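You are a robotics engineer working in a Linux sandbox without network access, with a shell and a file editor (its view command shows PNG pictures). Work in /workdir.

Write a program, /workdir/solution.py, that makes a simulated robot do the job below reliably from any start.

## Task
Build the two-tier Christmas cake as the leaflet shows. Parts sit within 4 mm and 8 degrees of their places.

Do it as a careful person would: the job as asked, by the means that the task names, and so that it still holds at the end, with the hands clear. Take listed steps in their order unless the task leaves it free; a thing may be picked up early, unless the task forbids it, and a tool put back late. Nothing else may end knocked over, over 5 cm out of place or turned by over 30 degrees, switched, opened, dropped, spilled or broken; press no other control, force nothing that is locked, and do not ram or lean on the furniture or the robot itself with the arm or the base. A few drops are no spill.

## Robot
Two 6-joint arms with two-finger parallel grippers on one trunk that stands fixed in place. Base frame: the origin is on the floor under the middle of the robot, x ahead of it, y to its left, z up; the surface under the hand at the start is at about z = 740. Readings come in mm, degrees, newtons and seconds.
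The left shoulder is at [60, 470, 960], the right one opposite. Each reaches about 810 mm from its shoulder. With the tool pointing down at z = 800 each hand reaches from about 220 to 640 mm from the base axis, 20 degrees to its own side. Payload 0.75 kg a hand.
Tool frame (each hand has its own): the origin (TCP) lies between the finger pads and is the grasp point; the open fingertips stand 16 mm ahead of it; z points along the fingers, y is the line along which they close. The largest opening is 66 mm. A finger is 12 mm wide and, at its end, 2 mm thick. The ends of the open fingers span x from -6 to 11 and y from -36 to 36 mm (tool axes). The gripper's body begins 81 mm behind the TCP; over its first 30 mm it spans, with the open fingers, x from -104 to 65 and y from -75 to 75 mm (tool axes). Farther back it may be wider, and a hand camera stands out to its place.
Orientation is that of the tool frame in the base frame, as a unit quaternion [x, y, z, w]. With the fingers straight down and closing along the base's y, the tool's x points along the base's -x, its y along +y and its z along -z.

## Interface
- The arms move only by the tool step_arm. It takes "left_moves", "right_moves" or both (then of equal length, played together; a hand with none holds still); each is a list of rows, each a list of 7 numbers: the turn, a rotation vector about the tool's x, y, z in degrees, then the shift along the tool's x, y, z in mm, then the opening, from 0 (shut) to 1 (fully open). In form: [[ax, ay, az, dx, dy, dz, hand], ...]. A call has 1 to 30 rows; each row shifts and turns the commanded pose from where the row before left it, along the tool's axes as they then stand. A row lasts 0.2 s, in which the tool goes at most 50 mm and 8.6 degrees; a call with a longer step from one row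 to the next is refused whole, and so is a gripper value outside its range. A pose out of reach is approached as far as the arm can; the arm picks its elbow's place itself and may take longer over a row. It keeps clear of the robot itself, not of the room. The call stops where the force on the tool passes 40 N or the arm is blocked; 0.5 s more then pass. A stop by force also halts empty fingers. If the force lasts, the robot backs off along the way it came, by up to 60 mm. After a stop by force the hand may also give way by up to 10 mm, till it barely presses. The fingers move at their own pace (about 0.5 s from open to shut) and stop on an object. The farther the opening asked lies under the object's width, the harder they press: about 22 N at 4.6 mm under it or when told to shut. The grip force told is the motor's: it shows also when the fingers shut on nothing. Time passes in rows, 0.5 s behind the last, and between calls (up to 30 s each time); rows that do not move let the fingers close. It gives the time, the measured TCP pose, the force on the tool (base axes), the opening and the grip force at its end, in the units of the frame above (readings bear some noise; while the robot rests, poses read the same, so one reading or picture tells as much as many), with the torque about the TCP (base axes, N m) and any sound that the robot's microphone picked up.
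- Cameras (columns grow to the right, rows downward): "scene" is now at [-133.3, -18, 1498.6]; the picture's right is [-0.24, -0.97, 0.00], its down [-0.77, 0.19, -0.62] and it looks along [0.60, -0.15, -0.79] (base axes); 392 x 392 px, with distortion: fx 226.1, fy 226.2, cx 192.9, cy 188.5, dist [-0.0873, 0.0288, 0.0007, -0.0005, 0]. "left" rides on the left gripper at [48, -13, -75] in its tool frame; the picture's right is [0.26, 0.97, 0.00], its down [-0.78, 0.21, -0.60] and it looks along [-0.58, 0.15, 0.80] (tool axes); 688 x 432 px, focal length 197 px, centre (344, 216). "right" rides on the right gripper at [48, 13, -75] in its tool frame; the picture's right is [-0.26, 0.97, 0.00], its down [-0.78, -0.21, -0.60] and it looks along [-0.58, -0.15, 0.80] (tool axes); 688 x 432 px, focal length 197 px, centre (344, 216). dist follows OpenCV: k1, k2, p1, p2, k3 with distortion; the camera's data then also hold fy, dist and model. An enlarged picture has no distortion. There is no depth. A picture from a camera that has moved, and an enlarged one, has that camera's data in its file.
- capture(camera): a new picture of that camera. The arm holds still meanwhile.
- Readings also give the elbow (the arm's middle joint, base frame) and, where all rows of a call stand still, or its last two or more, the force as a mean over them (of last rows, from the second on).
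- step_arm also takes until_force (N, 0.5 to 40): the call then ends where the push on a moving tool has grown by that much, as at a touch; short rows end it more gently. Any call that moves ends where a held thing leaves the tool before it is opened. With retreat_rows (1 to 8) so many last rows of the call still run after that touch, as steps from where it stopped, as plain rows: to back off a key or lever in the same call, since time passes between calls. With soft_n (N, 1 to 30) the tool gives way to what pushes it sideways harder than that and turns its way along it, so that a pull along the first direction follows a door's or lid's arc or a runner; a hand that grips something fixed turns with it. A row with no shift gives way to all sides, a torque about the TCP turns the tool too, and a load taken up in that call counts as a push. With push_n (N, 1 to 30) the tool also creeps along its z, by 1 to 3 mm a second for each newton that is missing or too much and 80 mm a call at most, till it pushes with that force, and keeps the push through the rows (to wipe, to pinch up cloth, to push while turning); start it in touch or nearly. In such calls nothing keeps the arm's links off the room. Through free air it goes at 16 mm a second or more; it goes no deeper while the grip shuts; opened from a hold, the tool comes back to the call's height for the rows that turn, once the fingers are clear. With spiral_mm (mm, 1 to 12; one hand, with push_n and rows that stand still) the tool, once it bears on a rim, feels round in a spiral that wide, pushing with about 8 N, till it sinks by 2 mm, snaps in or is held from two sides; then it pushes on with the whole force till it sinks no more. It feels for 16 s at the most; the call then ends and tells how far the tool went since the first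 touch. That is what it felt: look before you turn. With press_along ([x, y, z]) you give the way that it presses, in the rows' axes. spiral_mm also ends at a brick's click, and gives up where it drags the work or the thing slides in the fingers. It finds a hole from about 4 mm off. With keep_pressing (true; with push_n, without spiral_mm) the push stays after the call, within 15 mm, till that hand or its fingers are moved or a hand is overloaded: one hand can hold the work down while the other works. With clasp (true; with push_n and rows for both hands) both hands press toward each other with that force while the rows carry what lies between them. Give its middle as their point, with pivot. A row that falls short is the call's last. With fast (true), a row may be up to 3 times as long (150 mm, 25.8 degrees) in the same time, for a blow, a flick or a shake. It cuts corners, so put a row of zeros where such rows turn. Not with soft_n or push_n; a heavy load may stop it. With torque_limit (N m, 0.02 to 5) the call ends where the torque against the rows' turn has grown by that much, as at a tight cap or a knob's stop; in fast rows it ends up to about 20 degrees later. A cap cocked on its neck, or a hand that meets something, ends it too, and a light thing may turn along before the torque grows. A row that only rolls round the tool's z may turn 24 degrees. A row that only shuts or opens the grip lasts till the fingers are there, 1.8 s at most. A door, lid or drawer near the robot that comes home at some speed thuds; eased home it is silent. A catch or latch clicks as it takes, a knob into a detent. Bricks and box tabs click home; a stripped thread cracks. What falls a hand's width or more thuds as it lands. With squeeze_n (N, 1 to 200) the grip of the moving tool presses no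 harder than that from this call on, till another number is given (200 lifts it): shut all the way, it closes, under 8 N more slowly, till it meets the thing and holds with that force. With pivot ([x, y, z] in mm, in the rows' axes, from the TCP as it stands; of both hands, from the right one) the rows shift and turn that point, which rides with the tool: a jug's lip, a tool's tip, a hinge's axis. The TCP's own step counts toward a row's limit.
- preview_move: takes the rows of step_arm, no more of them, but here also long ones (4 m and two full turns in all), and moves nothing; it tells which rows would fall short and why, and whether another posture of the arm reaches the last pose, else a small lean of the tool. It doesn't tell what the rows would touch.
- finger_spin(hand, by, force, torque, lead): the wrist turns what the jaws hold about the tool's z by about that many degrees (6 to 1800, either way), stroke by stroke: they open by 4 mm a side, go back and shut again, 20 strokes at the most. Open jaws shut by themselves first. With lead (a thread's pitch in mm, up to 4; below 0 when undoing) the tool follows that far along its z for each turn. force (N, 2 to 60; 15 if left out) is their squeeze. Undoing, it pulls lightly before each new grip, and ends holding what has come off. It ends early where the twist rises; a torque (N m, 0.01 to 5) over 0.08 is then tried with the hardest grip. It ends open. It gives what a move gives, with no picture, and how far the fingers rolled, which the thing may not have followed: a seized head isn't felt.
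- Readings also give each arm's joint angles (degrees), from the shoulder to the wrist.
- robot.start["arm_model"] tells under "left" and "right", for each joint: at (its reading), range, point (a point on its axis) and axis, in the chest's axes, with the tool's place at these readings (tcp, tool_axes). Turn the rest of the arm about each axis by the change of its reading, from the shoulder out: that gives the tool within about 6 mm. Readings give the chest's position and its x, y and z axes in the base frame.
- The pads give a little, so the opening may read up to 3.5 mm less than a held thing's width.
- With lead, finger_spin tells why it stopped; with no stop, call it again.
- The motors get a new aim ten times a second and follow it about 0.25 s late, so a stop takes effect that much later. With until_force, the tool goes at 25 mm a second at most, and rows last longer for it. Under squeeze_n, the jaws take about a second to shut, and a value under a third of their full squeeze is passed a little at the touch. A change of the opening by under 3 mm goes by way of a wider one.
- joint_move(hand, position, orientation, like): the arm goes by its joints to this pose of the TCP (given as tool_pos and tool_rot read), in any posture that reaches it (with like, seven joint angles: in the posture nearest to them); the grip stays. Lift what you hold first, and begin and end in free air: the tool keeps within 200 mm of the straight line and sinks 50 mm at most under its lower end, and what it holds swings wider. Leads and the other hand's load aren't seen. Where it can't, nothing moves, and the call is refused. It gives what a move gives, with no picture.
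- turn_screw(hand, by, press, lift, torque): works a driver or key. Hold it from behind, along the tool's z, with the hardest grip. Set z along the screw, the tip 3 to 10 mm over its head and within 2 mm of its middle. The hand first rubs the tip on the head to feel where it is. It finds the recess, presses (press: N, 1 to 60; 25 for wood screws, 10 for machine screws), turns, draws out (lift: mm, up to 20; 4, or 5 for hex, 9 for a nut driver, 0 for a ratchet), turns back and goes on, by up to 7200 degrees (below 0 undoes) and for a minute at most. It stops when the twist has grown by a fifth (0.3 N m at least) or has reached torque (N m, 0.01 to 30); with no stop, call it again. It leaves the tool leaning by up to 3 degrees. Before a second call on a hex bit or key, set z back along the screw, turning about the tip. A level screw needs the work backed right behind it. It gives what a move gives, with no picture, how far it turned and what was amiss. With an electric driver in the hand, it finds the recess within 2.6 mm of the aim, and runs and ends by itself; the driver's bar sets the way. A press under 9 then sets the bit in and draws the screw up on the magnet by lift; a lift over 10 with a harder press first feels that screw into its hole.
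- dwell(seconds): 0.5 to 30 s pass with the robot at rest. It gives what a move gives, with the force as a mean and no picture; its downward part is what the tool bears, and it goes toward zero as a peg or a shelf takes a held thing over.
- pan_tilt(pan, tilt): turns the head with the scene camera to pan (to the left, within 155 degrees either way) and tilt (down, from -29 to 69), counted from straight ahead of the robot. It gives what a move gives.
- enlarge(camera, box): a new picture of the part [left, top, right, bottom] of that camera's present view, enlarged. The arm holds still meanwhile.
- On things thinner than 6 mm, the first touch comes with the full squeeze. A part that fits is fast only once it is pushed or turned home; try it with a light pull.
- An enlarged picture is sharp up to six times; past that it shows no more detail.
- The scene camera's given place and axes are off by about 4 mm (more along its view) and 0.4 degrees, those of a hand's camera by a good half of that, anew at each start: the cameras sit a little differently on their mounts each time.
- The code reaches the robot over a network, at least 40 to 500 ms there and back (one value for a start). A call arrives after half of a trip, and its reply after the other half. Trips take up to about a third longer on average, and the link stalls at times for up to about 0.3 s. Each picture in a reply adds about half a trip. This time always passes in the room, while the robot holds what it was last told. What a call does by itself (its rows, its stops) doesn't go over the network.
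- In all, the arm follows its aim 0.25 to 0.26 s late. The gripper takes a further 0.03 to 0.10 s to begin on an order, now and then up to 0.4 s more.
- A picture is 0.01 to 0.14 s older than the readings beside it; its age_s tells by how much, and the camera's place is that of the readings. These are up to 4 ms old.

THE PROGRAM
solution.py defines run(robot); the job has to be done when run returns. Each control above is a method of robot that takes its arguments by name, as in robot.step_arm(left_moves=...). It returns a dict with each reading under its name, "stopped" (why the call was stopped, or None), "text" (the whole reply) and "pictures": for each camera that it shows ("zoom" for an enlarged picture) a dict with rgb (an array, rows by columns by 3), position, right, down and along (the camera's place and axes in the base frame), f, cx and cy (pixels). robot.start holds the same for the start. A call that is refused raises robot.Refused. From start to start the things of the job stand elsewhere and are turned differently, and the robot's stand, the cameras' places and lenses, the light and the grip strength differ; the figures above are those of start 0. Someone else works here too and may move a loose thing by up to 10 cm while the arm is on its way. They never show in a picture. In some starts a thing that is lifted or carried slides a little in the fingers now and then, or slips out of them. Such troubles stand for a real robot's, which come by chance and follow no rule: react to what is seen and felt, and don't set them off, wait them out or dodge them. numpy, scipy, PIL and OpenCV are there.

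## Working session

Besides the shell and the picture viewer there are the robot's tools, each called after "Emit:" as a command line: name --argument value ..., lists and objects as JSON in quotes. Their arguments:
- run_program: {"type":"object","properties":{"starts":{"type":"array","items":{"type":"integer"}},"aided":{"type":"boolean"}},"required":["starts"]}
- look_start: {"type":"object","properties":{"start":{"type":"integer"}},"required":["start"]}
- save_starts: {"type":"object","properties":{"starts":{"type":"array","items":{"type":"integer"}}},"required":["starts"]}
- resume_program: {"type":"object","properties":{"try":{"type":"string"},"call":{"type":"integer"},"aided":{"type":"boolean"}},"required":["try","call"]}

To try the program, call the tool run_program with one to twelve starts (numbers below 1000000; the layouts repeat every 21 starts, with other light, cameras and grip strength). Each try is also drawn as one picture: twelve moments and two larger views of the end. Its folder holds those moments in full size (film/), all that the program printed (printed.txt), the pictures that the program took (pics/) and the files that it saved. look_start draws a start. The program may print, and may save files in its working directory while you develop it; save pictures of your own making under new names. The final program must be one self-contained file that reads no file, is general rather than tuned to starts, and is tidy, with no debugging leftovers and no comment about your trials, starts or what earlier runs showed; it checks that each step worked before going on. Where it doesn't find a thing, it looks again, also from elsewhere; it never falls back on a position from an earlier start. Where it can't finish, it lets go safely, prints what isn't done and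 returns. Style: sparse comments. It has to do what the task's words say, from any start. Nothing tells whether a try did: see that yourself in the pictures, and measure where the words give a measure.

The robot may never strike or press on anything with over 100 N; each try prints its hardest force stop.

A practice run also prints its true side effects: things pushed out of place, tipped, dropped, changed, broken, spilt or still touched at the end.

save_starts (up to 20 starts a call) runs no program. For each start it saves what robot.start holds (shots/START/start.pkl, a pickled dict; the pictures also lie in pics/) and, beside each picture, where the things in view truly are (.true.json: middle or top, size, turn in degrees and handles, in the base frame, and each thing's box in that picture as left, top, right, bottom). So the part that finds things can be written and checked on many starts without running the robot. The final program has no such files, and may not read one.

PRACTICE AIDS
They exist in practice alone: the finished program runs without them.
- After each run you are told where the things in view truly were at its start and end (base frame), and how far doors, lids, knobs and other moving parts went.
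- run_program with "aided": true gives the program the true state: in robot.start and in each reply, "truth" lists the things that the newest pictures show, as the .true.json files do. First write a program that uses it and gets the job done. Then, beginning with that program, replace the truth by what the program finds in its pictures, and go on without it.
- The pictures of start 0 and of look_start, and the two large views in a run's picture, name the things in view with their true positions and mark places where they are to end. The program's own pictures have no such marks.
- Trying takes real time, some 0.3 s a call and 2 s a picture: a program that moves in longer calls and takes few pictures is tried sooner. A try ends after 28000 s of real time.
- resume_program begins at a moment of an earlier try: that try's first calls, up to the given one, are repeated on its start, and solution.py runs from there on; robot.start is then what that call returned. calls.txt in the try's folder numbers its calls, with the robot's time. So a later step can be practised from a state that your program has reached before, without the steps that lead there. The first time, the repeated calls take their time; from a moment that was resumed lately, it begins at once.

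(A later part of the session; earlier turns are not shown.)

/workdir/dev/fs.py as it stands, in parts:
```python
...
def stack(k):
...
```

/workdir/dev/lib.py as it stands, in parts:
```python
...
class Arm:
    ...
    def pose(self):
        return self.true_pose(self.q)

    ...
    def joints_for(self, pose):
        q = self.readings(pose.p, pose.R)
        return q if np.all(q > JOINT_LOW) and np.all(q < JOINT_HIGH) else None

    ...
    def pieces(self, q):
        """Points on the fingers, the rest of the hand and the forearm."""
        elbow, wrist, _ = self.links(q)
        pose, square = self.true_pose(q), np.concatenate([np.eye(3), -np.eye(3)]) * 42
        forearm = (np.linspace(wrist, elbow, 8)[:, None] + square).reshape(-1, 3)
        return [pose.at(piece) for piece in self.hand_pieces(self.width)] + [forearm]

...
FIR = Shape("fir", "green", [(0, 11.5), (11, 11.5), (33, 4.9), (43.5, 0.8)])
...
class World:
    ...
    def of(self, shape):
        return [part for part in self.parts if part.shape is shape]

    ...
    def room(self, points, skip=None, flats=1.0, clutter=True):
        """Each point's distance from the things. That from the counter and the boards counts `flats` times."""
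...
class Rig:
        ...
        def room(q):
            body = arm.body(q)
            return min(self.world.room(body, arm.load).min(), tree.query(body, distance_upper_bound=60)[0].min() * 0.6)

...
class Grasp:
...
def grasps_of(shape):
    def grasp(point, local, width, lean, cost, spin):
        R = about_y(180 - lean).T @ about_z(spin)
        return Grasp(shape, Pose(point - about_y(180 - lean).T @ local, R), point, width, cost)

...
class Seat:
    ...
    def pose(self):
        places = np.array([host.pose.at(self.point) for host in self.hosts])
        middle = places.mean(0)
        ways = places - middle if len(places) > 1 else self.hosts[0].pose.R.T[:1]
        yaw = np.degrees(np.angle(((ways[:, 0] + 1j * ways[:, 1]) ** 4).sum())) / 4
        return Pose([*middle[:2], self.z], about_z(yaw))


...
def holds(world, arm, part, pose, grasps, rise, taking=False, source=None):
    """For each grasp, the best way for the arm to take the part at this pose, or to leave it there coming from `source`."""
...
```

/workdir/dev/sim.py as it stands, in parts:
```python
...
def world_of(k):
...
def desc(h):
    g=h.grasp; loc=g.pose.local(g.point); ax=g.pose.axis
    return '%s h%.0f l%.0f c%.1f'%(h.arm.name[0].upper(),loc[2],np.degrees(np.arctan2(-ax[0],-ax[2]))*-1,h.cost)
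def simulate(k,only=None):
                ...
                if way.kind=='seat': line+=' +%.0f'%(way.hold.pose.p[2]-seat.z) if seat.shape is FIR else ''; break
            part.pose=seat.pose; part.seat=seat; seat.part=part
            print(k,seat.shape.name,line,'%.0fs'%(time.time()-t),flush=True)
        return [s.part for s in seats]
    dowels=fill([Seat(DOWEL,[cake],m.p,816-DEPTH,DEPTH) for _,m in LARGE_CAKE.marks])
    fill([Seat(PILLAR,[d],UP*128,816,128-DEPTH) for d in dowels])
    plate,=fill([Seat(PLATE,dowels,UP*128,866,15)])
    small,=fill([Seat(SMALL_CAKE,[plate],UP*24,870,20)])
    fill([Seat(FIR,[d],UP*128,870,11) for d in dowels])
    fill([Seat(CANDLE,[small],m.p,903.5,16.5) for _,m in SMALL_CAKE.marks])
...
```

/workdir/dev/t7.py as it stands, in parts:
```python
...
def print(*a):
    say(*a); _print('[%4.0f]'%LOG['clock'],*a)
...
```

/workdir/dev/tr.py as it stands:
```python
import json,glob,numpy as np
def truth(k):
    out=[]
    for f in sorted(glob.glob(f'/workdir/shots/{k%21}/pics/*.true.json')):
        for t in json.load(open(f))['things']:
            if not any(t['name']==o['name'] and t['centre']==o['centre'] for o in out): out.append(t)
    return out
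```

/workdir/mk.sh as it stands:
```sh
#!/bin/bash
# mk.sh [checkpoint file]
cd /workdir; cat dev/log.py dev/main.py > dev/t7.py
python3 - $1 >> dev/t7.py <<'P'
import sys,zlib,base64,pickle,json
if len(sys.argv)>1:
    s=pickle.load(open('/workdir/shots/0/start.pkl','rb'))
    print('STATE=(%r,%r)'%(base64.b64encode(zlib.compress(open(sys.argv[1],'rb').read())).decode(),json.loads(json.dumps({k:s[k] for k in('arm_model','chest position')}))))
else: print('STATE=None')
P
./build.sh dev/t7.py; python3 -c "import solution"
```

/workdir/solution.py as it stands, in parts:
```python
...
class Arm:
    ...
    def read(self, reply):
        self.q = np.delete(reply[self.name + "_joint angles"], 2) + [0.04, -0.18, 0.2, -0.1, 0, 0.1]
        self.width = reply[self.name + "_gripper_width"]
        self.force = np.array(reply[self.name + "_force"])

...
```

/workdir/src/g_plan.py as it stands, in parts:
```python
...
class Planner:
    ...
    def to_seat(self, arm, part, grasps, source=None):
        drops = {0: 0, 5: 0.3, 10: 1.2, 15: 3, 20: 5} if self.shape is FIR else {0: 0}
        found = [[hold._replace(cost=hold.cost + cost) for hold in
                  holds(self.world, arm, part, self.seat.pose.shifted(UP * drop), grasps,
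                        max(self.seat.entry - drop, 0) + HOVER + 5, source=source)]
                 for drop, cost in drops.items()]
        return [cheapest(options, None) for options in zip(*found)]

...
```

```bash
cd /workdir/dev; for s in 22 26 28 31 76 35 37 38 40 24 33 41; do cp ../runs/025_start$s/world_1.pkl w$((s%21)).pkl; done; cp ../runs/023_start6/world_1.pkl w6.pkl; cp ../runs/023_start2/world_1.pkl w2.pkl; cp ../runs/024_start11/world_1.pkl w11.pkl; (python3 sim.py 0,1,2,3,4,5,6,7,8,9,10 fir,pillar > /tmp/a.txt &  python3 sim.py 11,12,13,14,15,16,17,18,19,20 fir,pillar > /tmp/b.txt; wait); cat /tmp/a.txt /tmp/b.txt | grep -E "NONE|STUCK|\[(1[3-9]|[2-9][0-9])\.[0-9]\]" | cut -c1-190; cat /tmp/a.txt /tmp/b.txt | wc -l
```

```text
1 fir  [22.1] take R h22 l-30 c0.0 seat R h22 l-30 c10.1 +20 6s
6 fir  [25.4] take R h30 l-51 c8.2 seat R h30 l-51 c1.2 +0 1s
7 fir  [15.9] take R h22 l-51 c2.8 seat R h22 l-51 c1.1 +5 2s
10 fir  [24.4] take L h30 l57 c0.2 seat L h30 l57 c7.4 +0 6s
13 pillar  [13.6] take(ly) L h22 l-60 c7.5 set down [472.  58. 758.] [0.3] take R h20 l-45 c0.0 seat R h20 l-45 c0.3 2s
13 fir  [13.8] take L h10 l-0 c0.0 set down [310.  -2. 740.] [9.8] take R h10 l-15 c0.0 seat R h10 l-15 c7.8 +20 6s
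13 fir  [23.4] take L h30 l-57 c1.7 set down [472.  -2. 758.] [1.4] take R h12 l-30 c0.0 seat R h12 l-30 c1.4 +5 3s
14 fir  [16.6] take L h16 l-51 c3.2 set down [466.  58. 758.] [1.4] take R h12 l-30 c0.0 seat R h12 l-30 c1.4 +5 3s
15 fir  [15.3] take(ly) L h6 l-115 c0.0 set down [310. -23. 754.] [4.3] take(ly) R h12 l-80 c0.3 seat R h12 l-80 c3.9 +5 8s
20 fir  [13.6] take L h10 l-0 c0.0 set down [400.  52. 758.] [9.6] take R h10 l-15 c0.0 seat R h10 l-15 c7.6 +20 13s
168
```

```bash
cd /workdir; grep -h -B0 -A200 "take fir" runs/025_start22/log.txt runs/025_start31/log.txt | grep -E "take fir|put SEAT" | grep -A1 "take fir" | grep -v '^--' | cut -c1-100 | head -20; sed -i 's/{0: 0, 5: 0.3, 10: 1.2, 15: 3, 20: 5} if/{0: 0, 5: 0.3, 10: 1.2, 15: 3, 20: 5, 25: 8} if/' src/g_plan.py; ./mk.sh; cd dev; sed -i 's/UP\*128,870,11)/UP*128,870,14)/' sim.py; python3 sim.py 1 fir & python3 sim.py 10 fir; wait
```

```text
[ 831] take fir tilt 0 right h22 lean30 az50 c0.0 at [321. 136. 740.]
[ 872] put SEAT right h23 lean30 az43 c10.6 at [589. -68. 890.]
[ 912] take fir tilt 0 left h10 lean0 az-68 c0.0 at [518. 299. 740.]
[ 961] take fir tilt 0 right h11 lean50 az130 c0.1 at [311.  -3. 741.]
[ 996] put SEAT right h11 lean50 az102 c4.7 at [ 586. -149.  875.]
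[1042] take fir tilt 0 left h12 lean40 az20 c0.1 at [663. 239. 740.]
[1071] put SEAT left h12 lean40 az-48 c1.4 at [508. -63. 875.]
[1114] take fir tilt 0 left h10 lean0 az45 c0.0 at [320. 223. 740.]
[1168] take fir tilt 0 right h12 lean30 az100 c0.0 at [311.  -2. 743.]
[1201] put SEAT right h14 lean30 az43 c1.4 at [ 503. -145.  875.]
[ 909] take fir tilt 0 left h22 lean-60 az-110 c5.7 at [429. 168. 758.]
[ 977] take fir tilt 107 left h12 lean80 az1 c0.2 at [380. -51. 755.]
[1003] put SEAT left h11 lean81 az-73 c11.9 at [601. -30. 885.]
[1061] take fir tilt 0 right h11 lean50 az70 c2.3 at [318. 217. 740.]
[1098] put SEAT right h12 lean50 az95 c6.3 at [ 603. -111.  870.]
[1156] take fir tilt 0 left h12 lean40 az80 c0.0 at [542. 319. 740.]
[1190] put SEAT left h12 lean39 az-34 c1.4 at [518. -32. 875.]
[1233] take fir tilt 0 left h10 lean0 az-11 c0.0 at [312. 276. 740.]
[1285] take fir tilt 0 right h12 lean30 az-10 c0.0 at [312.  -2. 742.]
[1325] put SEAT right h14 lean29 az38 c1.4 at [ 521. -114.  875.]
1 fir  [15.7] take R h12 l-30 c0.0 seat R h12 l-30 c15.7 +25 7s
10 fir  [24.4] take L h30 l57 c0.2 seat L h30 l57 c7.5 +0 8s
1 fir  [7.9] take L h12 l-30 c0.0 set down [376. -74. 740.] [3.9] take R h11 l-50 c0.1 seat R h11 l-50 c3.9 +0 6s
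1 fir  [1.4] take L h12 l-40 c0.0 seat L h12 l-40 c1.4 +5 2s
10 fir  [10.8] take L h10 l-0 c0.0 set down [310.  -2. 740.] [6.8] take R h11 l-60 c0.3 seat R h11 l-60 c6.4 +0 8s
10 fir  [1.4] take L h12 l-40 c0.0 seat L h12 l-40 c1.4 +5 1s
10 fir  [3.8] take R h11 l-50 c1.9 seat R h11 l-50 c1.8 +5 1s
1 fir  [5.4] take L h10 l-0 c0.0 set down [310.  -2. 740.] [1.4] take R h12 l-30 c0.0 seat R h12 l-30 c1.4 +5 8s
```

```bash
cd /workdir/dev; cat > u6.py <<'E'
from fs import *
for k in range(21):
    w0=world_of(k); w,rig,seats,fill=stack(k); out=[]
    for p,p0 in zip(w.of(FIR),w0.of(FIR)):
        r=[]
        for W,P in ((w0,p0),(w,p)):
            h=min((h for arm in rig.arms for h in holds(W,arm,P,P.pose,grasps_of(FIR),30,taking=True)),key=lambda h:h.cost+h.grasp.cost); r.append(h)
        if r[1].cost+r[1].grasp.cost>6:
            h=r[1]; out.append('%s before %s after %s room %s'%(p.pose.p.round(),desc(r[0]),desc(h),np.array([w.room(x,p).min() for x in h.arm.pieces(h.arm.joints_for(h.tool))]).round()))
    if out: print(k,*out,flush=True)
E
python3 u6.py
```

```text
6 [661. -47. 740.] before L h10 l-0 cinf after R h30 l-51 c8.2 room [ 8. 16.  2. 20. 30. 23. 30.]
7 [604.  25. 740.] before L h30 l-51 c7.7 after L h16 l-45 c3.4 room [ 6.  1. 30. 17. 30. 30. 30.]
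13 [663.  28. 740.] before L h10 l-0 cinf after L h30 l-57 c6.9 room [20.  5.  6.  3. 30. 17. 30.]
14 [673.  66. 740.] before L h22 l-51 c1.8 after L h16 l-51 c3.2 room [ 9.  0.  7.  6. 30. 25. 30.]
```

```bash
cd /workdir && ./mk.sh && wc -l solution.py && python -c "import ast;ast.parse(open('solution.py').read())" && cat build.sh mk.sh
```

```text
2028 solution.py
#!/bin/bash
# build.sh [dev script]: with a script, a development build
cd /workdir
if [ -n "$1" ]; then cat src/[a-y]_*.py dev/devtools.py $1 > solution.py; else cat src/[a-z]_*.py > solution.py; fi
cat src/[a-y]_*.py dev/devtools.py > dev/lib.py
python3 -m py_compile solution.py
#!/bin/bash
# mk.sh [checkpoint file]
cd /workdir; cat dev/log.py dev/main.py > dev/t7.py
python3 - $1 >> dev/t7.py <<'P'
import sys,zlib,base64,pickle,json
if len(sys.argv)>1:
    s=pickle.load(open('/workdir/shots/0/start.pkl','rb'))
    print('STATE=(%r,%r)'%(base64.b64encode(zlib.compress(open(sys.argv[1],'rb').read())).decode(),json.loads(json.dumps({k:s[k] for k in('arm_model','chest position')}))))
else: print('STATE=None')
P
./build.sh dev/t7.py; python3 -c "import solution"
```

Emit:
run_program --starts '[27,97,52,43,54,47,42,23,46,29,30,32]'

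```text
start 27: the program ran to its end; ended at 1579 s after 975 calls; force stops 0; side effects: none; picture: runs/026_start27/film.png
truly, at the start (base frame, mm): large iced cake middle [553.0, -226.0, 778.0], turned -95.0 degrees; cake dowel middle [600.0, 108.0, 807.0], turned -90.0 degrees; cake pillar middle [506.0, 205.0, 765.0], turned -132.0 degrees; sugar fir middle [317.0, 37.0, 762.0], turned -25.0 degrees; cake candle middle [388.0, 108.0, 776.0], turned -90.0 degrees; cake dowel middle [600.0, 56.0, 807.0], turned -90.0 degrees; cake pillar middle [622.0, 186.0, 765.0], turned -106.0 degrees; sugar fir middle [330.0, 167.0, 762.0], turned -143.0 degrees; cake candle middle [388.0, 56.0, 776.0], turned -90.0 degrees; cake dowel middle [600.0, 4.0, 807.0], turned -90.0 degrees; cake pillar middle [438.0, 0.0, 783.0], turned -89.0 degrees; sugar fir middle [416.0, 171.0, 762.0], turned -91.0 degrees; cake candle middle [390.0, 6.0, 776.0], turned -90.0 degrees; cake dowel middle [600.0, -48.0, 807.0], turned -90.0 degrees; cake pillar middle [472.0, 100.0, 783.0], turned -143.0 degrees; sugar fir middle [659.0, -50.0, 762.0], turned 18.0 degrees
truly, at the end (base frame, mm): large iced cake middle [553.0, -226.0, 778.0], turned -95.0 degrees; cake dowel middle [509.0, -264.0, 820.0], turned 135.0 degrees; cake pillar middle [591.0, -271.0, 841.0], turned -150.0 degrees; sugar fir middle [317.0, 37.0, 762.0], turned -25.0 degrees; cake dowel middle [515.0, -181.0, 820.0], turned -12.0 degrees; cake pillar middle [514.0, -181.0, 841.0], turned -23.0 degrees; sugar fir middle [330.0, 167.0, 762.0], turned -143.0 degrees; cake candle middle [388.0, 56.0, 776.0], turned -90.0 degrees; cake dowel middle [590.0, -270.0, 820.0], turned -72.0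 degrees; cake pillar middle [689.0, -193.0, 752.0], turned 108.0 degrees; cake candle middle [390.0, 6.0, 776.0], turned -90.0 degrees; cake dowel middle [598.0, -188.0, 820.0], turned -106.0 degrees; cake pillar middle [597.0, -189.0, 841.0], turned 127.0 degrees; sugar fir middle [659.0, -50.0, 762.0], turned 18.0 degrees; cake candle middle [389.0, -50.0, 776.0], turned -90.0 degrees; tier plate middle [366.0, -483.0, 770.0], turned 6.0 degrees
[  66] calibrated on 16 pictures, misfit 0.16 px
[ 557] trying again: the pillar did not stay where it was put
[ 648] trying again: a pillar is not where it was
[1076] trying again: no pillar can be reached
[1170] trying again: no pillar can be reached
[1271] trying again: a pillar is not where it was
[1315] trying again: no pillar can be reached
[1379] trying again: no pillar can be reached
[1420] trying again: no pillar can be reached
[1459] trying again: no pillar can be reached
[1498] trying again: no pillar can be reached
[1538] trying again: no pillar can be reached
[1579] GAVE UP a pillar could not be put in its place
[1579] not in place: 1 tier plate, 1 small cake, 4 candle, 4 fir, 1 pillar
[1579] seated 7

start 97: the program ran to its end; ended at 2023 s after 1468 calls; force stops 0; side effects: none; picture: runs/026_start97/film.png
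truly, at the start (base frame, mm): large iced cake middle [541.0, -181.0, 778.0], turned -89.0 degrees; cake dowel middle [600.0, 158.0, 807.0], turned -90.0 degrees; cake pillar middle [406.0, 211.0, 765.0], turned -157.0 degrees; sugar fir middle [658.0, 31.0, 762.0], turned 4.0 degrees; cake candle middle [388.0, 158.0, 776.0], turned -90.0 degrees; cake dowel middle [600.0, 106.0, 807.0], turned -90.0 degrees; cake pillar middle [313.0, -31.0, 751.0], turned -87.0 degrees; sugar fir middle [466.0, 236.0, 762.0], turned 169.0 degrees; cake candle middle [388.0, 106.0, 776.0], turned -90.0 degrees; cake dowel middle [600.0, 54.0, 807.0], turned -90.0 degrees; cake pillar middle [649.0, 217.0, 752.0], turned -35.0 degrees; sugar fir middle [612.0, 256.0, 762.0], turned -103.0 degrees; cake candle middle [390.0, 56.0, 776.0], turned -90.0 degrees; cake dowel middle [600.0, 2.0, 807.0], turned -90.0 degrees; cake pillar middle [392.0, -264.0, 765.0], turned -173.0 degrees; sugar fir middle [558.0, 90.0, 780.0], turned -74.0 degrees
truly, at the end (base frame, mm): large iced cake middle [542.0, -181.0, 778.0], turned -89.0 degrees; cake pillar middle [499.0, -141.0, 841.0], turned -51.0 degrees; sugar fir middle [502.0, -221.0, 893.0], turned 60.0 degrees; cake candle middle [523.0, -197.0, 936.0], turned -143.0 degrees; sugar fir middle [583.0, -138.0, 893.0], turned -156.0 degrees; cake candle middle [523.0, -161.0, 936.0], turned -151.0 degrees; cake pillar middle [501.0, -223.0, 841.0], turned -78.0 degrees; sugar fir middle [500.0, -140.0, 893.0], turned 28.0 degrees; cake candle middle [560.0, -198.0, 936.0], turned -157.0 degrees; sugar fir middle [585.0, -220.0, 893.0], turned -6.0 degrees; cake candle middle [560.0, -161.0, 936.0], turned -115.0 degrees; tier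 plate middle [543.0, -180.0, 878.0], turned -89.0 degrees; small iced cake middle [542.0, -179.0, 896.0], turned 180.0 degrees; plate board middle [508.0, -448.0, 749.0], turned -75.0 degrees; little fruit cake middle [623.0, 643.0, 783.0], turned -13.0 degrees; little fruit cake middle [623.0, 727.0, 783.0], turned -90.0 degrees
[  59] calibrated on 15 pictures, misfit 0.16 px
[ 814] trying again: the right arm stopped: stopped in row 19 (right hand): the held thing left the tool; the commanded pose is now the measured one
[ 879] trying again: the right arm stopped: stopped in row 9 (right hand): the held thing left the tool; the commanded pose is now the measured one
[ 932] trying again: a tier plate is not where it was
[1381] trying again: the left arm stopped: stopped in row 9 (left hand): the held thing left the tool; the commanded pose is now the measured one
[2023] the cake is built
[2023] seated 18

start 52: the program ran to its end; ended at 1570 s after 1029 calls; force stops 0; side effects: none; picture: runs/026_start52/film.png
truly, at the start (base frame, mm): large iced cake middle [565.0, -67.0, 778.0], turned -88.0 degrees; cake dowel middle [600.0, 258.0, 807.0], turned -90.0 degrees; cake pillar middle [535.0, 144.0, 783.0], turned -174.0 degrees; sugar fir middle [311.0, 280.0, 762.0], turned 65.0 degrees; cake candle middle [388.0, 258.0, 776.0], turned -90.0 degrees; cake dowel middle [600.0, 206.0, 807.0], turned -90.0 degrees; cake pillar middle [630.0, 337.0, 765.0], turned 46.0 degrees; sugar fir middle [428.0, 173.0, 780.0], turned -123.0 degrees; cake candle middle [388.0, 206.0, 776.0], turned -90.0 degrees; cake dowel middle [600.0, 154.0, 807.0], turned -90.0 degrees; cake pillar middle [344.0, 30.0, 765.0], turned 116.0 degrees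; sugar fir middle [540.0, 325.0, 762.0], turned 174.0 degrees; cake candle middle [390.0, 156.0, 776.0], turned -90.0 degrees; cake dowel middle [600.0, 102.0, 807.0], turned -90.0 degrees; cake pillar middle [678.0, 141.0, 765.0], turned -77.0 degrees; sugar fir middle [317.0, 221.0, 762.0], turned -11.0 degrees
truly, at the end (base frame, mm): large iced cake middle [565.0, -67.0, 778.0], turned -88.0 degrees; sugar fir middle [525.0, -110.0, 893.0], turned 106.0 degrees; cake candle middle [546.0, -86.0, 936.0], turned 39.0 degrees; cake pillar middle [523.0, -28.0, 841.0], turned -27.0 degrees; sugar fir middle [604.0, -26.0, 893.0], turned -86.0 degrees; cake candle middle [547.0, -49.0, 936.0], turned 152.0 degrees; sugar fir middle [523.0, -28.0, 893.0], turned -118.0 degrees; cake candle middle [583.0, -86.0, 936.0], turned -120.0 degrees; cake pillar middle [525.0, -110.0, 841.0], turned -56.0 degrees; sugar fir middle [607.0, -108.0, 893.0], turned 15.0 degrees; cake candle middle [584.0, -50.0, 936.0], turned -67.0 degrees; tier plate middle [564.0, -69.0, 878.0], turned -178.0 degrees; small iced cake middle [564.0, -68.0, 896.0], turned -91.0 degrees; plate board middle [494.0, -332.0, 749.0], turned -84.0 degrees
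[  62] calibrated on 15 pictures, misfit 0.20 px
[1570] the cake is built
[1570] seated 18

start 43: the program ran to its end; ended at 2069 s after 1230 calls; force stops 0; side effects: none; picture: runs/026_start43/film.png
truly, at the start (base frame, mm): large iced cake middle [547.0, -105.0, 778.0], turned -92.0 degrees; cake dowel middle [600.0, 208.0, 807.0], turned -90.0 degrees; cake pillar middle [334.0, 61.0, 765.0], turned 116.0 degrees; sugar fir middle [516.0, 299.0, 762.0], turned 133.0 degrees; cake candle middle [388.0, 208.0, 776.0], turned -90.0 degrees; cake dowel middle [600.0, 156.0, 807.0], turned -90.0 degrees; cake pillar middle [379.0, 302.0, 765.0], turned -134.0 degrees; sugar fir middle [319.0, 223.0, 762.0], turned 77.0 degrees; cake candle middle [388.0, 156.0, 776.0], turned -90.0 degrees; cake dowel middle [600.0, 104.0, 807.0], turned -90.0 degrees; cake pillar middle [485.0, 211.0, 783.0], turned -20.0 degrees; sugar fir middle [661.0, 241.0, 762.0], turned -50.0 degrees; cake candle middle [390.0, 106.0, 776.0], turned -90.0 degrees; cake dowel middle [600.0, 52.0, 807.0], turned -90.0 degrees; cake pillar middle [550.0, 95.0, 783.0], turned 5.0 degrees; sugar fir middle [320.0, 136.0, 762.0], turned 107.0 degrees
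truly, at the end (base frame, mm): large iced cake middle [547.0, -105.0, 778.0], turned -92.0 degrees; sugar fir middle [586.0, -148.0, 893.0], turned 86.0 degrees; cake candle middle [527.0, -122.0, 936.0], turned -76.0 degrees; cake pillar middle [504.0, -145.0, 841.0], turned -132.0 degrees; sugar fir middle [504.0, -144.0, 893.0], turned 170.0 degrees; sugar fir middle [506.0, -62.0, 893.0], turned -119.0 degrees; cake candle middle [564.0, -86.0, 936.0], turned -128.0 degrees; cake pillar middle [507.0, -63.0, 841.0], turned 68.0 degrees; cake candle middle [563.0, -123.0, 936.0], turned -87.0 degrees; tier plate middle [546.0, -105.0, 878.0], turned 178.0 degrees; small iced cake middle [545.0, -104.0, 896.0], turned 88.0 degrees; plate board middle [514.0, -424.0, 749.0], turned -95.0 degrees; little fruit cake middle [623.0, 693.0, 783.0], turned -13.0 degrees
[  70] calibrated on 16 pictures, misfit 0.14 px
[ 819] trying again: the left arm cannot reach a place
[1246] trying again: a fir is not where it was
[2069] the cake is built
[2069] seated 18

start 54: the program ran to its end; ended at 1785 s after 1038 calls; force stops 0; side effects: none; picture: runs/026_start54/film.png
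truly, at the start (base frame, mm): large iced cake middle [505.0, -164.0, 778.0], turned -85.0 degrees; cake dowel middle [550.0, 158.0, 807.0], turned -90.0 degrees; cake pillar middle [634.0, 75.0, 765.0], turned 91.0 degrees; sugar fir middle [308.0, -80.0, 748.0], turned -7.0 degrees; cake candle middle [338.0, 158.0, 776.0], turned -90.0 degrees; cake dowel middle [550.0, 106.0, 807.0], turned -90.0 degrees; cake pillar middle [275.0, 129.0, 765.0], turned -118.0 degrees; sugar fir middle [606.0, 234.0, 762.0], turned 21.0 degrees; cake candle middle [338.0, 106.0, 776.0], turned -90.0 degrees; cake dowel middle [550.0, 54.0, 807.0], turned -90.0 degrees; cake pillar middle [392.0, 86.0, 783.0], turned 83.0 degrees; sugar fir middle [289.0, 230.0, 762.0], turned -88.0 degrees; cake candle middle [340.0, 56.0, 776.0], turned -90.0 degrees; cake dowel middle [550.0, 2.0, 807.0], turned -90.0 degrees; cake pillar middle [404.0, -3.0, 783.0], turned 23.0 degrees; sugar fir middle [350.0, -83.0, 762.0], turned -3.0 degrees
truly, at the end (base frame, mm): large iced cake middle [505.0, -164.0, 778.0], turned -85.0 degrees; cake pillar middle [459.0, -126.0, 841.0], turned 81.0 degrees; cake candle middle [487.0, -184.0, 936.0], turned -118.0 degrees; cake pillar middle [467.0, -208.0, 841.0], turned 135.0 degrees; sugar fir middle [467.0, -208.0, 893.0], turned 31.0 degrees; cake candle middle [483.0, -148.0, 936.0], turned -141.0 degrees; sugar fir middle [459.0, -125.0, 893.0], turned 3.0 degrees; cake candle middle [524.0, -180.0, 936.0], turned -129.0 degrees; sugar fir middle [543.0, -120.0, 893.0], turned -85.0 degrees; cake candle middle [520.0, -144.0, 936.0], turned -140.0 degrees; tier plate middle [504.0, -164.0, 878.0], turned -175.0 degrees; small iced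 cake middle [504.0, -164.0, 896.0], turned 5.0 degrees; plate board middle [429.0, -424.0, 749.0], turned -91.0 degrees; little fruit cake middle [573.0, 643.0, 783.0], turned -13.0 degrees; little fruit cake middle [573.0, 727.0, 783.0], turned -90.0 degrees; four cup tin middle [615.0, 475.0, 753.0], turned -90.0 degrees
[  71] calibrated on 16 pictures, misfit 0.15 px
[1784] the cake is built
[1784] seated 18

start 47: the program ran to its end; ended at 1821 s after 1172 calls; force stops 0; side effects: none; picture: runs/026_start47/film.png
truly, at the start (base frame, mm): large iced cake middle [569.0, -209.0, 778.0], turned -94.0 degrees; cake dowel middle [600.0, 108.0, 807.0], turned -90.0 degrees; cake pillar middle [396.0, -115.0, 765.0], turned 84.0 degrees; sugar fir middle [405.0, 194.0, 748.0], turned -140.0 degrees; cake candle middle [388.0, 108.0, 776.0], turned -90.0 degrees; cake dowel middle [600.0, 56.0, 807.0], turned -90.0 degrees; cake pillar middle [555.0, -30.0, 783.0], turned -124.0 degrees; sugar fir middle [532.0, 178.0, 762.0], turned -93.0 degrees; cake candle middle [388.0, 56.0, 776.0], turned -90.0 degrees; cake dowel middle [600.0, 4.0, 807.0], turned -90.0 degrees; cake pillar middle [339.0, 151.0, 765.0], turned 145.0 degrees; sugar fir middle [584.0, 161.0, 762.0], turned 106.0 degrees; cake candle middle [390.0, 6.0, 776.0], turned -90.0 degrees; cake dowel middle [600.0, -48.0, 807.0], turned -90.0 degrees; cake pillar middle [446.0, -30.0, 783.0], turned -166.0 degrees; sugar fir middle [314.0, 21.0, 762.0], turned 45.0 degrees
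truly, at the end (base frame, mm): large iced cake middle [569.0, -209.0, 778.0], turned -94.0 degrees; cake pillar middle [530.0, -165.0, 841.0], turned 22.0 degrees; sugar fir middle [523.0, -247.0, 893.0], turned -105.0 degrees; cake candle middle [545.0, -227.0, 936.0], turned -60.0 degrees; cake pillar middle [606.0, -253.0, 841.0], turned -75.0 degrees; sugar fir middle [606.0, -253.0, 893.0], turned -102.0 degrees; cake candle middle [586.0, -195.0, 936.0], turned -51.0 degrees; cake pillar middle [524.0, -247.0, 841.0], turned 177.0 degrees; sugar fir middle [529.0, -166.0, 893.0], turned 147.0 degrees; cake candle middle [583.0, -231.0, 936.0], turned -119.0 degrees; sugar fir middle [612.0, -171.0, 893.0], turned 10.0 degrees; cake candle middle [549.0, -190.0, 936.0], turned -80.0 degrees; tier plate middle [566.0, -210.0, 878.0], turned -94.0 degrees; small iced cake middle [566.0, -211.0, 896.0], turned -95.0 degrees; plate board middle [467.0, -481.0, 749.0], turned -94.0 degrees; little fruit cake middle [623.0, 593.0, 783.0], turned -13.0 degrees
[  65] calibrated on 16 pictures, misfit 0.14 px
[1821] the cake is built
[1821] seated 18

start 42: the program ran to its end; ended at 2289 s after 1378 calls; force stops 0; side effects: none; picture: runs/026_start42/film.png
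truly, at the start (base frame, mm): large iced cake middle [486.0, -165.0, 778.0], turned -93.0 degrees; cake dowel middle [550.0, 158.0, 807.0], turned -90.0 degrees; cake pillar middle [633.0, 94.0, 765.0], turned -99.0 degrees; sugar fir middle [269.0, 214.0, 762.0], turned 161.0 degrees; cake candle middle [338.0, 158.0, 776.0], turned -90.0 degrees; cake dowel middle [550.0, 106.0, 807.0], turned -90.0 degrees; cake pillar middle [359.0, 238.0, 752.0], turned -10.0 degrees; sugar fir middle [511.0, 239.0, 748.0], turned 45.0 degrees; cake candle middle [338.0, 106.0, 776.0], turned -90.0 degrees; cake dowel middle [550.0, 54.0, 807.0], turned -90.0 degrees; cake pillar middle [620.0, 178.0, 765.0], turned 33.0 degrees; sugar fir middle [598.0, 224.0, 762.0], turned -168.0 degrees; cake candle middle [340.0, 56.0, 776.0], turned -90.0 degrees; cake dowel middle [550.0, 2.0, 807.0], turned -90.0 degrees; cake pillar middle [491.0, 95.0, 783.0], turned -172.0 degrees; sugar fir middle [557.0, 215.0, 762.0], turned -169.0 degrees
truly, at the end (base frame, mm): large iced cake middle [486.0, -165.0, 778.0], turned -93.0 degrees; sugar fir middle [531.0, -127.0, 893.0], turned -35.0 degrees; cake candle middle [467.0, -181.0, 936.0], turned -64.0 degrees; cake pillar middle [448.0, -121.0, 841.0], turned 125.0 degrees; sugar fir middle [445.0, -203.0, 893.0], turned -169.0 degrees; cake candle middle [471.0, -145.0, 936.0], turned -38.0 degrees; cake pillar middle [444.0, -203.0, 841.0], turned -34.0 degrees; sugar fir middle [524.0, -207.0, 893.0], turned -45.0 degrees; cake candle middle [504.0, -185.0, 936.0], turned -132.0 degrees; sugar fir middle [448.0, -122.0, 893.0], turned 163.0 degrees; cake candle middle [507.0, -148.0, 936.0], turned -81.0 degrees; tier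 plate middle [487.0, -164.0, 878.0], turned 86.0 degrees; small iced cake middle [487.0, -165.0, 896.0], turned -5.0 degrees; plate board middle [479.0, -458.0, 749.0], turned -86.0 degrees; little fruit cake middle [573.0, 643.0, 783.0], turned -13.0 degrees; little fruit cake middle [573.0, 727.0, 783.0], turned -90.0 degrees
[  69] calibrated on 16 pictures, misfit 0.19 px
[ 449] trying again: the left arm cannot reach a place
[1401] trying again: a fir is not where it was
[2289] the cake is built
[2289] seated 18

start 23: the program ran to its end; ended at 2273 s after 1326 calls; force stops 0; side effects: none; picture: runs/026_start23/film.png
truly, at the start (base frame, mm): large iced cake middle [545.0, -164.0, 778.0], turned -84.0 degrees; cake dowel middle [600.0, 158.0, 807.0], turned -90.0 degrees; cake pillar middle [616.0, 234.0, 765.0], turned -55.0 degrees; sugar fir middle [421.0, 234.0, 762.0], turned -62.0 degrees; cake candle middle [388.0, 158.0, 776.0], turned -90.0 degrees; cake dowel middle [600.0, 106.0, 807.0], turned -90.0 degrees; cake pillar middle [521.0, 144.0, 783.0], turned -54.0 degrees; sugar fir middle [356.0, 244.0, 762.0], turned 147.0 degrees; cake candle middle [388.0, 106.0, 776.0], turned -90.0 degrees; cake dowel middle [600.0, 54.0, 807.0], turned -90.0 degrees; cake pillar middle [674.0, 198.0, 765.0], turned -26.0 degrees; sugar fir middle [473.0, 249.0, 762.0], turned 80.0 degrees; cake candle middle [390.0, 56.0, 776.0], turned -90.0 degrees; cake dowel middle [600.0, 2.0, 807.0], turned -90.0 degrees; cake pillar middle [440.0, 109.0, 783.0], turned -60.0 degrees; sugar fir middle [397.0, -98.0, 762.0], turned 100.0 degrees
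truly, at the end (base frame, mm): large iced cake middle [545.0, -164.0, 778.0], turned -84.0 degrees; cake pillar middle [502.0, -126.0, 841.0], turned -133.0 degrees; cake candle middle [530.0, -184.0, 936.0], turned -129.0 degrees; sugar fir middle [509.0, -209.0, 893.0], turned -179.0 degrees; cake candle middle [527.0, -147.0, 936.0], turned -152.0 degrees; cake pillar middle [509.0, -208.0, 841.0], turned 47.0 degrees; sugar fir middle [502.0, -125.0, 893.0], turned 121.0 degrees; cake candle middle [566.0, -181.0, 936.0], turned -161.0 degrees; cake candle middle [564.0, -144.0, 936.0], turned -120.0 degrees; tier plate middle [547.0, -163.0, 878.0], turned 5.0 degrees; small iced cake middle [547.0, -164.0, 896.0], turned 94.0 degrees; plate board middle [466.0, -427.0, 749.0], turned -86.0 degrees; little fruit cake middle [623.0, 643.0, 783.0], turned -13.0 degrees
[  71] calibrated on 16 pictures, misfit 0.23 px
[ 675] trying again: a pillar is not where it was
[1390] trying again: the left arm stopped: stopped in row 13 (left hand): the held thing left the tool; the commanded pose is now the measured one
[1719] trying again: a fir is not where it was
[2273] the cake is built
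[2273] seated 18

start 46: the program ran to its end; ended at 1634 s after 1160 calls; force stops 0; side effects: none; picture: runs/026_start46/film.png
truly, at the start (base frame, mm): large iced cake middle [566.0, -272.0, 778.0], turned -95.0 degrees; cake dowel middle [600.0, 58.0, 807.0], turned -90.0 degrees; cake pillar middle [412.0, 114.0, 765.0], turned -157.0 degrees; sugar fir middle [329.0, 13.0, 762.0], turned -71.0 degrees; cake candle middle [388.0, 58.0, 776.0], turned -90.0 degrees; cake dowel middle [600.0, 6.0, 807.0], turned -90.0 degrees; cake pillar middle [551.0, 34.0, 783.0], turned -101.0 degrees; sugar fir middle [317.0, 59.0, 762.0], turned 72.0 degrees; cake candle middle [388.0, 6.0, 776.0], turned -90.0 degrees; cake dowel middle [600.0, -46.0, 807.0], turned -90.0 degrees; cake pillar middle [327.0, -102.0, 765.0], turned 95.0 degrees; sugar fir middle [601.0, 142.0, 762.0], turned -60.0 degrees; cake candle middle [390.0, -44.0, 776.0], turned -90.0 degrees; cake dowel middle [600.0, -98.0, 807.0], turned -90.0 degrees; cake pillar middle [634.0, -31.0, 783.0], turned -168.0 degrees; sugar fir middle [456.0, 113.0, 762.0], turned -83.0 degrees
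truly, at the end (base frame, mm): large iced cake middle [566.0, -272.0, 778.0], turned -95.0 degrees; cake pillar middle [521.0, -310.0, 841.0], turned 47.0 degrees; cake candle middle [549.0, -253.0, 936.0], turned -61.0 degrees; sugar fir middle [611.0, -235.0, 893.0], turned 15.0 degrees; cake candle middle [582.0, -293.0, 936.0], turned -38.0 degrees; cake pillar middle [529.0, -228.0, 841.0], turned 45.0 degrees; sugar fir middle [522.0, -309.0, 893.0], turned -60.0 degrees; cake candle middle [586.0, -256.0, 936.0], turned -130.0 degrees; cake pillar middle [603.0, -317.0, 841.0], turned -147.0 degrees; sugar fir middle [528.0, -227.0, 893.0], turned -83.0 degrees; cake candle middle [546.0, -289.0, 936.0], turned -100.0 degrees; tier plate middle [566.0, -273.0, 878.0], turned 175.0 degrees; small iced cake middle [566.0, -273.0, 896.0], turned 176.0 degrees; plate board middle [516.0, -573.0, 749.0], turned -78.0 degrees; little fruit cake middle [623.0, 627.0, 783.0], turned -90.0 degrees; little fruit cake middle [623.0, 543.0, 783.0], turned -13.0 degrees
[  57] calibrated on 16 pictures, misfit 0.16 px
[ 582] trying again: a pillar is not where it was
[1634] the cake is built
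[1634] seated 18

start 29: the program ran to its end; ended at 1886 s after 1319 calls; force stops 0; side effects: none; picture: runs/026_start29/film.png
truly, at the start (base frame, mm): large iced cake middle [563.0, -217.0, 778.0], turned -95.0 degrees; cake dowel middle [600.0, 108.0, 807.0], turned -90.0 degrees; cake pillar middle [342.0, 180.0, 765.0], turned 12.0 degrees; sugar fir middle [317.0, -132.0, 762.0], turned 124.0 degrees; cake candle middle [388.0, 108.0, 776.0], turned -90.0 degrees; cake dowel middle [600.0, 56.0, 807.0], turned -90.0 degrees; cake pillar middle [660.0, 85.0, 765.0], turned 65.0 degrees; sugar fir middle [601.0, 165.0, 762.0], turned -24.0 degrees; cake candle middle [388.0, 56.0, 776.0], turned -90.0 degrees; cake dowel middle [600.0, 4.0, 807.0], turned -90.0 degrees; cake pillar middle [311.0, -48.0, 765.0], turned 153.0 degrees; sugar fir middle [472.0, 107.0, 780.0], turned -138.0 degrees; cake candle middle [390.0, 6.0, 776.0], turned -90.0 degrees; cake dowel middle [600.0, -48.0, 807.0], turned -90.0 degrees; cake pillar middle [328.0, 64.0, 765.0], turned 107.0 degrees; sugar fir middle [651.0, 171.0, 762.0], turned 146.0 degrees
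truly, at the end (base frame, mm): large iced cake middle [564.0, -217.0, 778.0], turned -95.0 degrees; cake dowel middle [519.0, -254.0, 820.0], turned -129.0 degrees; sugar fir middle [607.0, -180.0, 893.0], turned -164.0 degrees; cake candle middle [544.0, -236.0, 936.0], turned -69.0 degrees; cake pillar middle [519.0, -254.0, 841.0], turned 110.0 degrees; sugar fir middle [526.0, -173.0, 893.0], turned -104.0 degrees; cake candle middle [545.0, -199.0, 936.0], turned -22.0 degrees; sugar fir middle [600.0, -262.0, 893.0], turned -99.0 degrees; cake candle middle [582.0, -201.0, 936.0], turned -128.0 degrees; cake pillar middle [527.0, -173.0, 841.0], turned 24.0 degrees; sugar fir middle [519.0, -255.0, 893.0], turned 97.0 degrees; cake candle middle [580.0, -237.0, 936.0], turned -78.0 degrees; tier plate middle [563.0, -218.0, 878.0], turned 85.0 degrees; small iced cake middle [563.0, -218.0, 896.0], turned 87.0 degrees; plate board middle [482.0, -477.0, 749.0], turned -97.0 degrees; little fruit cake middle [623.0, 593.0, 783.0], turned -13.0 degrees
[  56] calibrated on 15 pictures, misfit 0.17 px
[ 695] trying again: the pillar did not stay where it was put
[ 809] trying again: a pillar is not where it was
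[1886] the cake is built
[1886] seated 18

start 30: the program ran to its end; ended at 1839 s after 1217 calls; force stops 0; side effects: none; picture: runs/026_start30/film.png
truly, at the start (base frame, mm): large iced cake middle [525.0, -154.0, 778.0], turned -89.0 degrees; cake dowel middle [550.0, 158.0, 807.0], turned -90.0 degrees; cake pillar middle [351.0, -82.0, 765.0], turned -85.0 degrees; sugar fir middle [279.0, 24.0, 762.0], turned -38.0 degrees; cake candle middle [338.0, 158.0, 776.0], turned -90.0 degrees; cake dowel middle [550.0, 106.0, 807.0], turned -90.0 degrees; cake pillar middle [392.0, 116.0, 783.0], turned -2.0 degrees; sugar fir middle [431.0, 57.0, 780.0], turned -127.0 degrees; cake candle middle [338.0, 106.0, 776.0], turned -90.0 degrees; cake dowel middle [550.0, 54.0, 807.0], turned -90.0 degrees; cake pillar middle [401.0, 253.0, 765.0], turned 51.0 degrees; sugar fir middle [526.0, 216.0, 762.0], turned -120.0 degrees; cake candle middle [340.0, 56.0, 776.0], turned -90.0 degrees; cake dowel middle [550.0, 2.0, 807.0], turned -90.0 degrees; cake pillar middle [452.0, 211.0, 765.0], turned -32.0 degrees; sugar fir middle [278.0, 195.0, 762.0], turned -96.0 degrees
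truly, at the end (base frame, mm): large iced cake middle [525.0, -154.0, 778.0], turned -89.0 degrees; cake pillar middle [565.0, -112.0, 841.0], turned -37.0 degrees; sugar fir middle [564.0, -112.0, 893.0], turned 26.0 degrees; cake candle middle [507.0, -172.0, 936.0], turned -71.0 degrees; sugar fir middle [567.0, -193.0, 893.0], turned -99.0 degrees; cake candle middle [504.0, -135.0, 936.0], turned -142.0 degrees; cake pillar middle [482.0, -113.0, 841.0], turned 112.0 degrees; sugar fir middle [481.0, -113.0, 893.0], turned 118.0 degrees; cake candle middle [543.0, -169.0, 936.0], turned -131.0 degrees; cake pillar middle [486.0, -196.0, 841.0], turned -163.0 degrees; sugar fir middle [484.0, -196.0, 893.0], turned -130.0 degrees; cake candle middle [541.0, -134.0, 936.0], turned -92.0 degrees; tier plate middle [524.0, -153.0, 878.0], turned -88.0 degrees; small iced cake middle [524.0, -153.0, 896.0], turned 3.0 degrees; plate board middle [453.0, -440.0, 749.0], turned -106.0 degrees; little fruit cake middle [573.0, 643.0, 783.0], turned -13.0 degrees
[  63] calibrated on 16 pictures, misfit 0.14 px
[1179] trying again: the left arm cannot reach a place
[1838] the cake is built
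[1838] seated 18

start 32: the program ran to its end; ended at 1761 s after 1236 calls; force stops 0; side effects: none; picture: runs/026_start32/film.png
truly, at the start (base frame, mm): large iced cake middle [509.0, -175.0, 778.0], turned -87.0 degrees; cake dowel middle [550.0, 158.0, 807.0], turned -90.0 degrees; cake pillar middle [410.0, 235.0, 765.0], turned 8.0 degrees; sugar fir middle [460.0, 245.0, 762.0], turned 141.0 degrees; cake candle middle [338.0, 158.0, 776.0], turned -90.0 degrees; cake dowel middle [550.0, 106.0, 807.0], turned -90.0 degrees; cake pillar middle [613.0, 218.0, 765.0], turned 114.0 degrees; sugar fir middle [250.0, 170.0, 748.0], turned 125.0 degrees; cake candle middle [338.0, 106.0, 776.0], turned -90.0 degrees; cake dowel middle [550.0, 54.0, 807.0], turned -90.0 degrees; cake pillar middle [448.0, 60.0, 783.0], turned -177.0 degrees; sugar fir middle [279.0, -14.0, 762.0], turned -135.0 degrees; cake candle middle [340.0, 56.0, 776.0], turned -90.0 degrees; cake dowel middle [550.0, 2.0, 807.0], turned -90.0 degrees; cake pillar middle [612.0, 68.0, 765.0], turned 129.0 degrees; sugar fir middle [468.0, 137.0, 780.0], turned 54.0 degrees
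truly, at the end (base frame, mm): large iced cake middle [509.0, -175.0, 778.0], turned -87.0 degrees; cake pillar middle [466.0, -135.0, 841.0], turned 86.0 degrees; sugar fir middle [466.0, -135.0, 893.0], turned 42.0 degrees; cake candle middle [493.0, -192.0, 936.0], turned -122.0 degrees; cake pillar middle [552.0, -213.0, 841.0], turned 172.0 degrees; sugar fir middle [471.0, -216.0, 893.0], turned -41.0 degrees; cake candle middle [490.0, -156.0, 936.0], turned -141.0 degrees; cake candle middle [527.0, -153.0, 936.0], turned 169.0 degrees; cake pillar middle [470.0, -218.0, 841.0], turned -143.0 degrees; cake candle middle [529.0, -191.0, 936.0], turned -71.0 degrees; tier plate middle [509.0, -173.0, 878.0], turned 93.0 degrees; small iced cake middle [510.0, -173.0, 896.0], turned 94.0 degrees; plate board middle [412.0, -430.0, 749.0], turned -88.0 degrees; little fruit cake middle [573.0, 643.0, 783.0], turned -13.0 degrees; little fruit cake middle [573.0, 727.0, 783.0], turned -90.0 degrees
[  60] calibrated on 16 pictures, misfit 0.15 px
[ 609] trying again: a pillar is not where it was
[1761] the cake is built
[1761] seated 18
```

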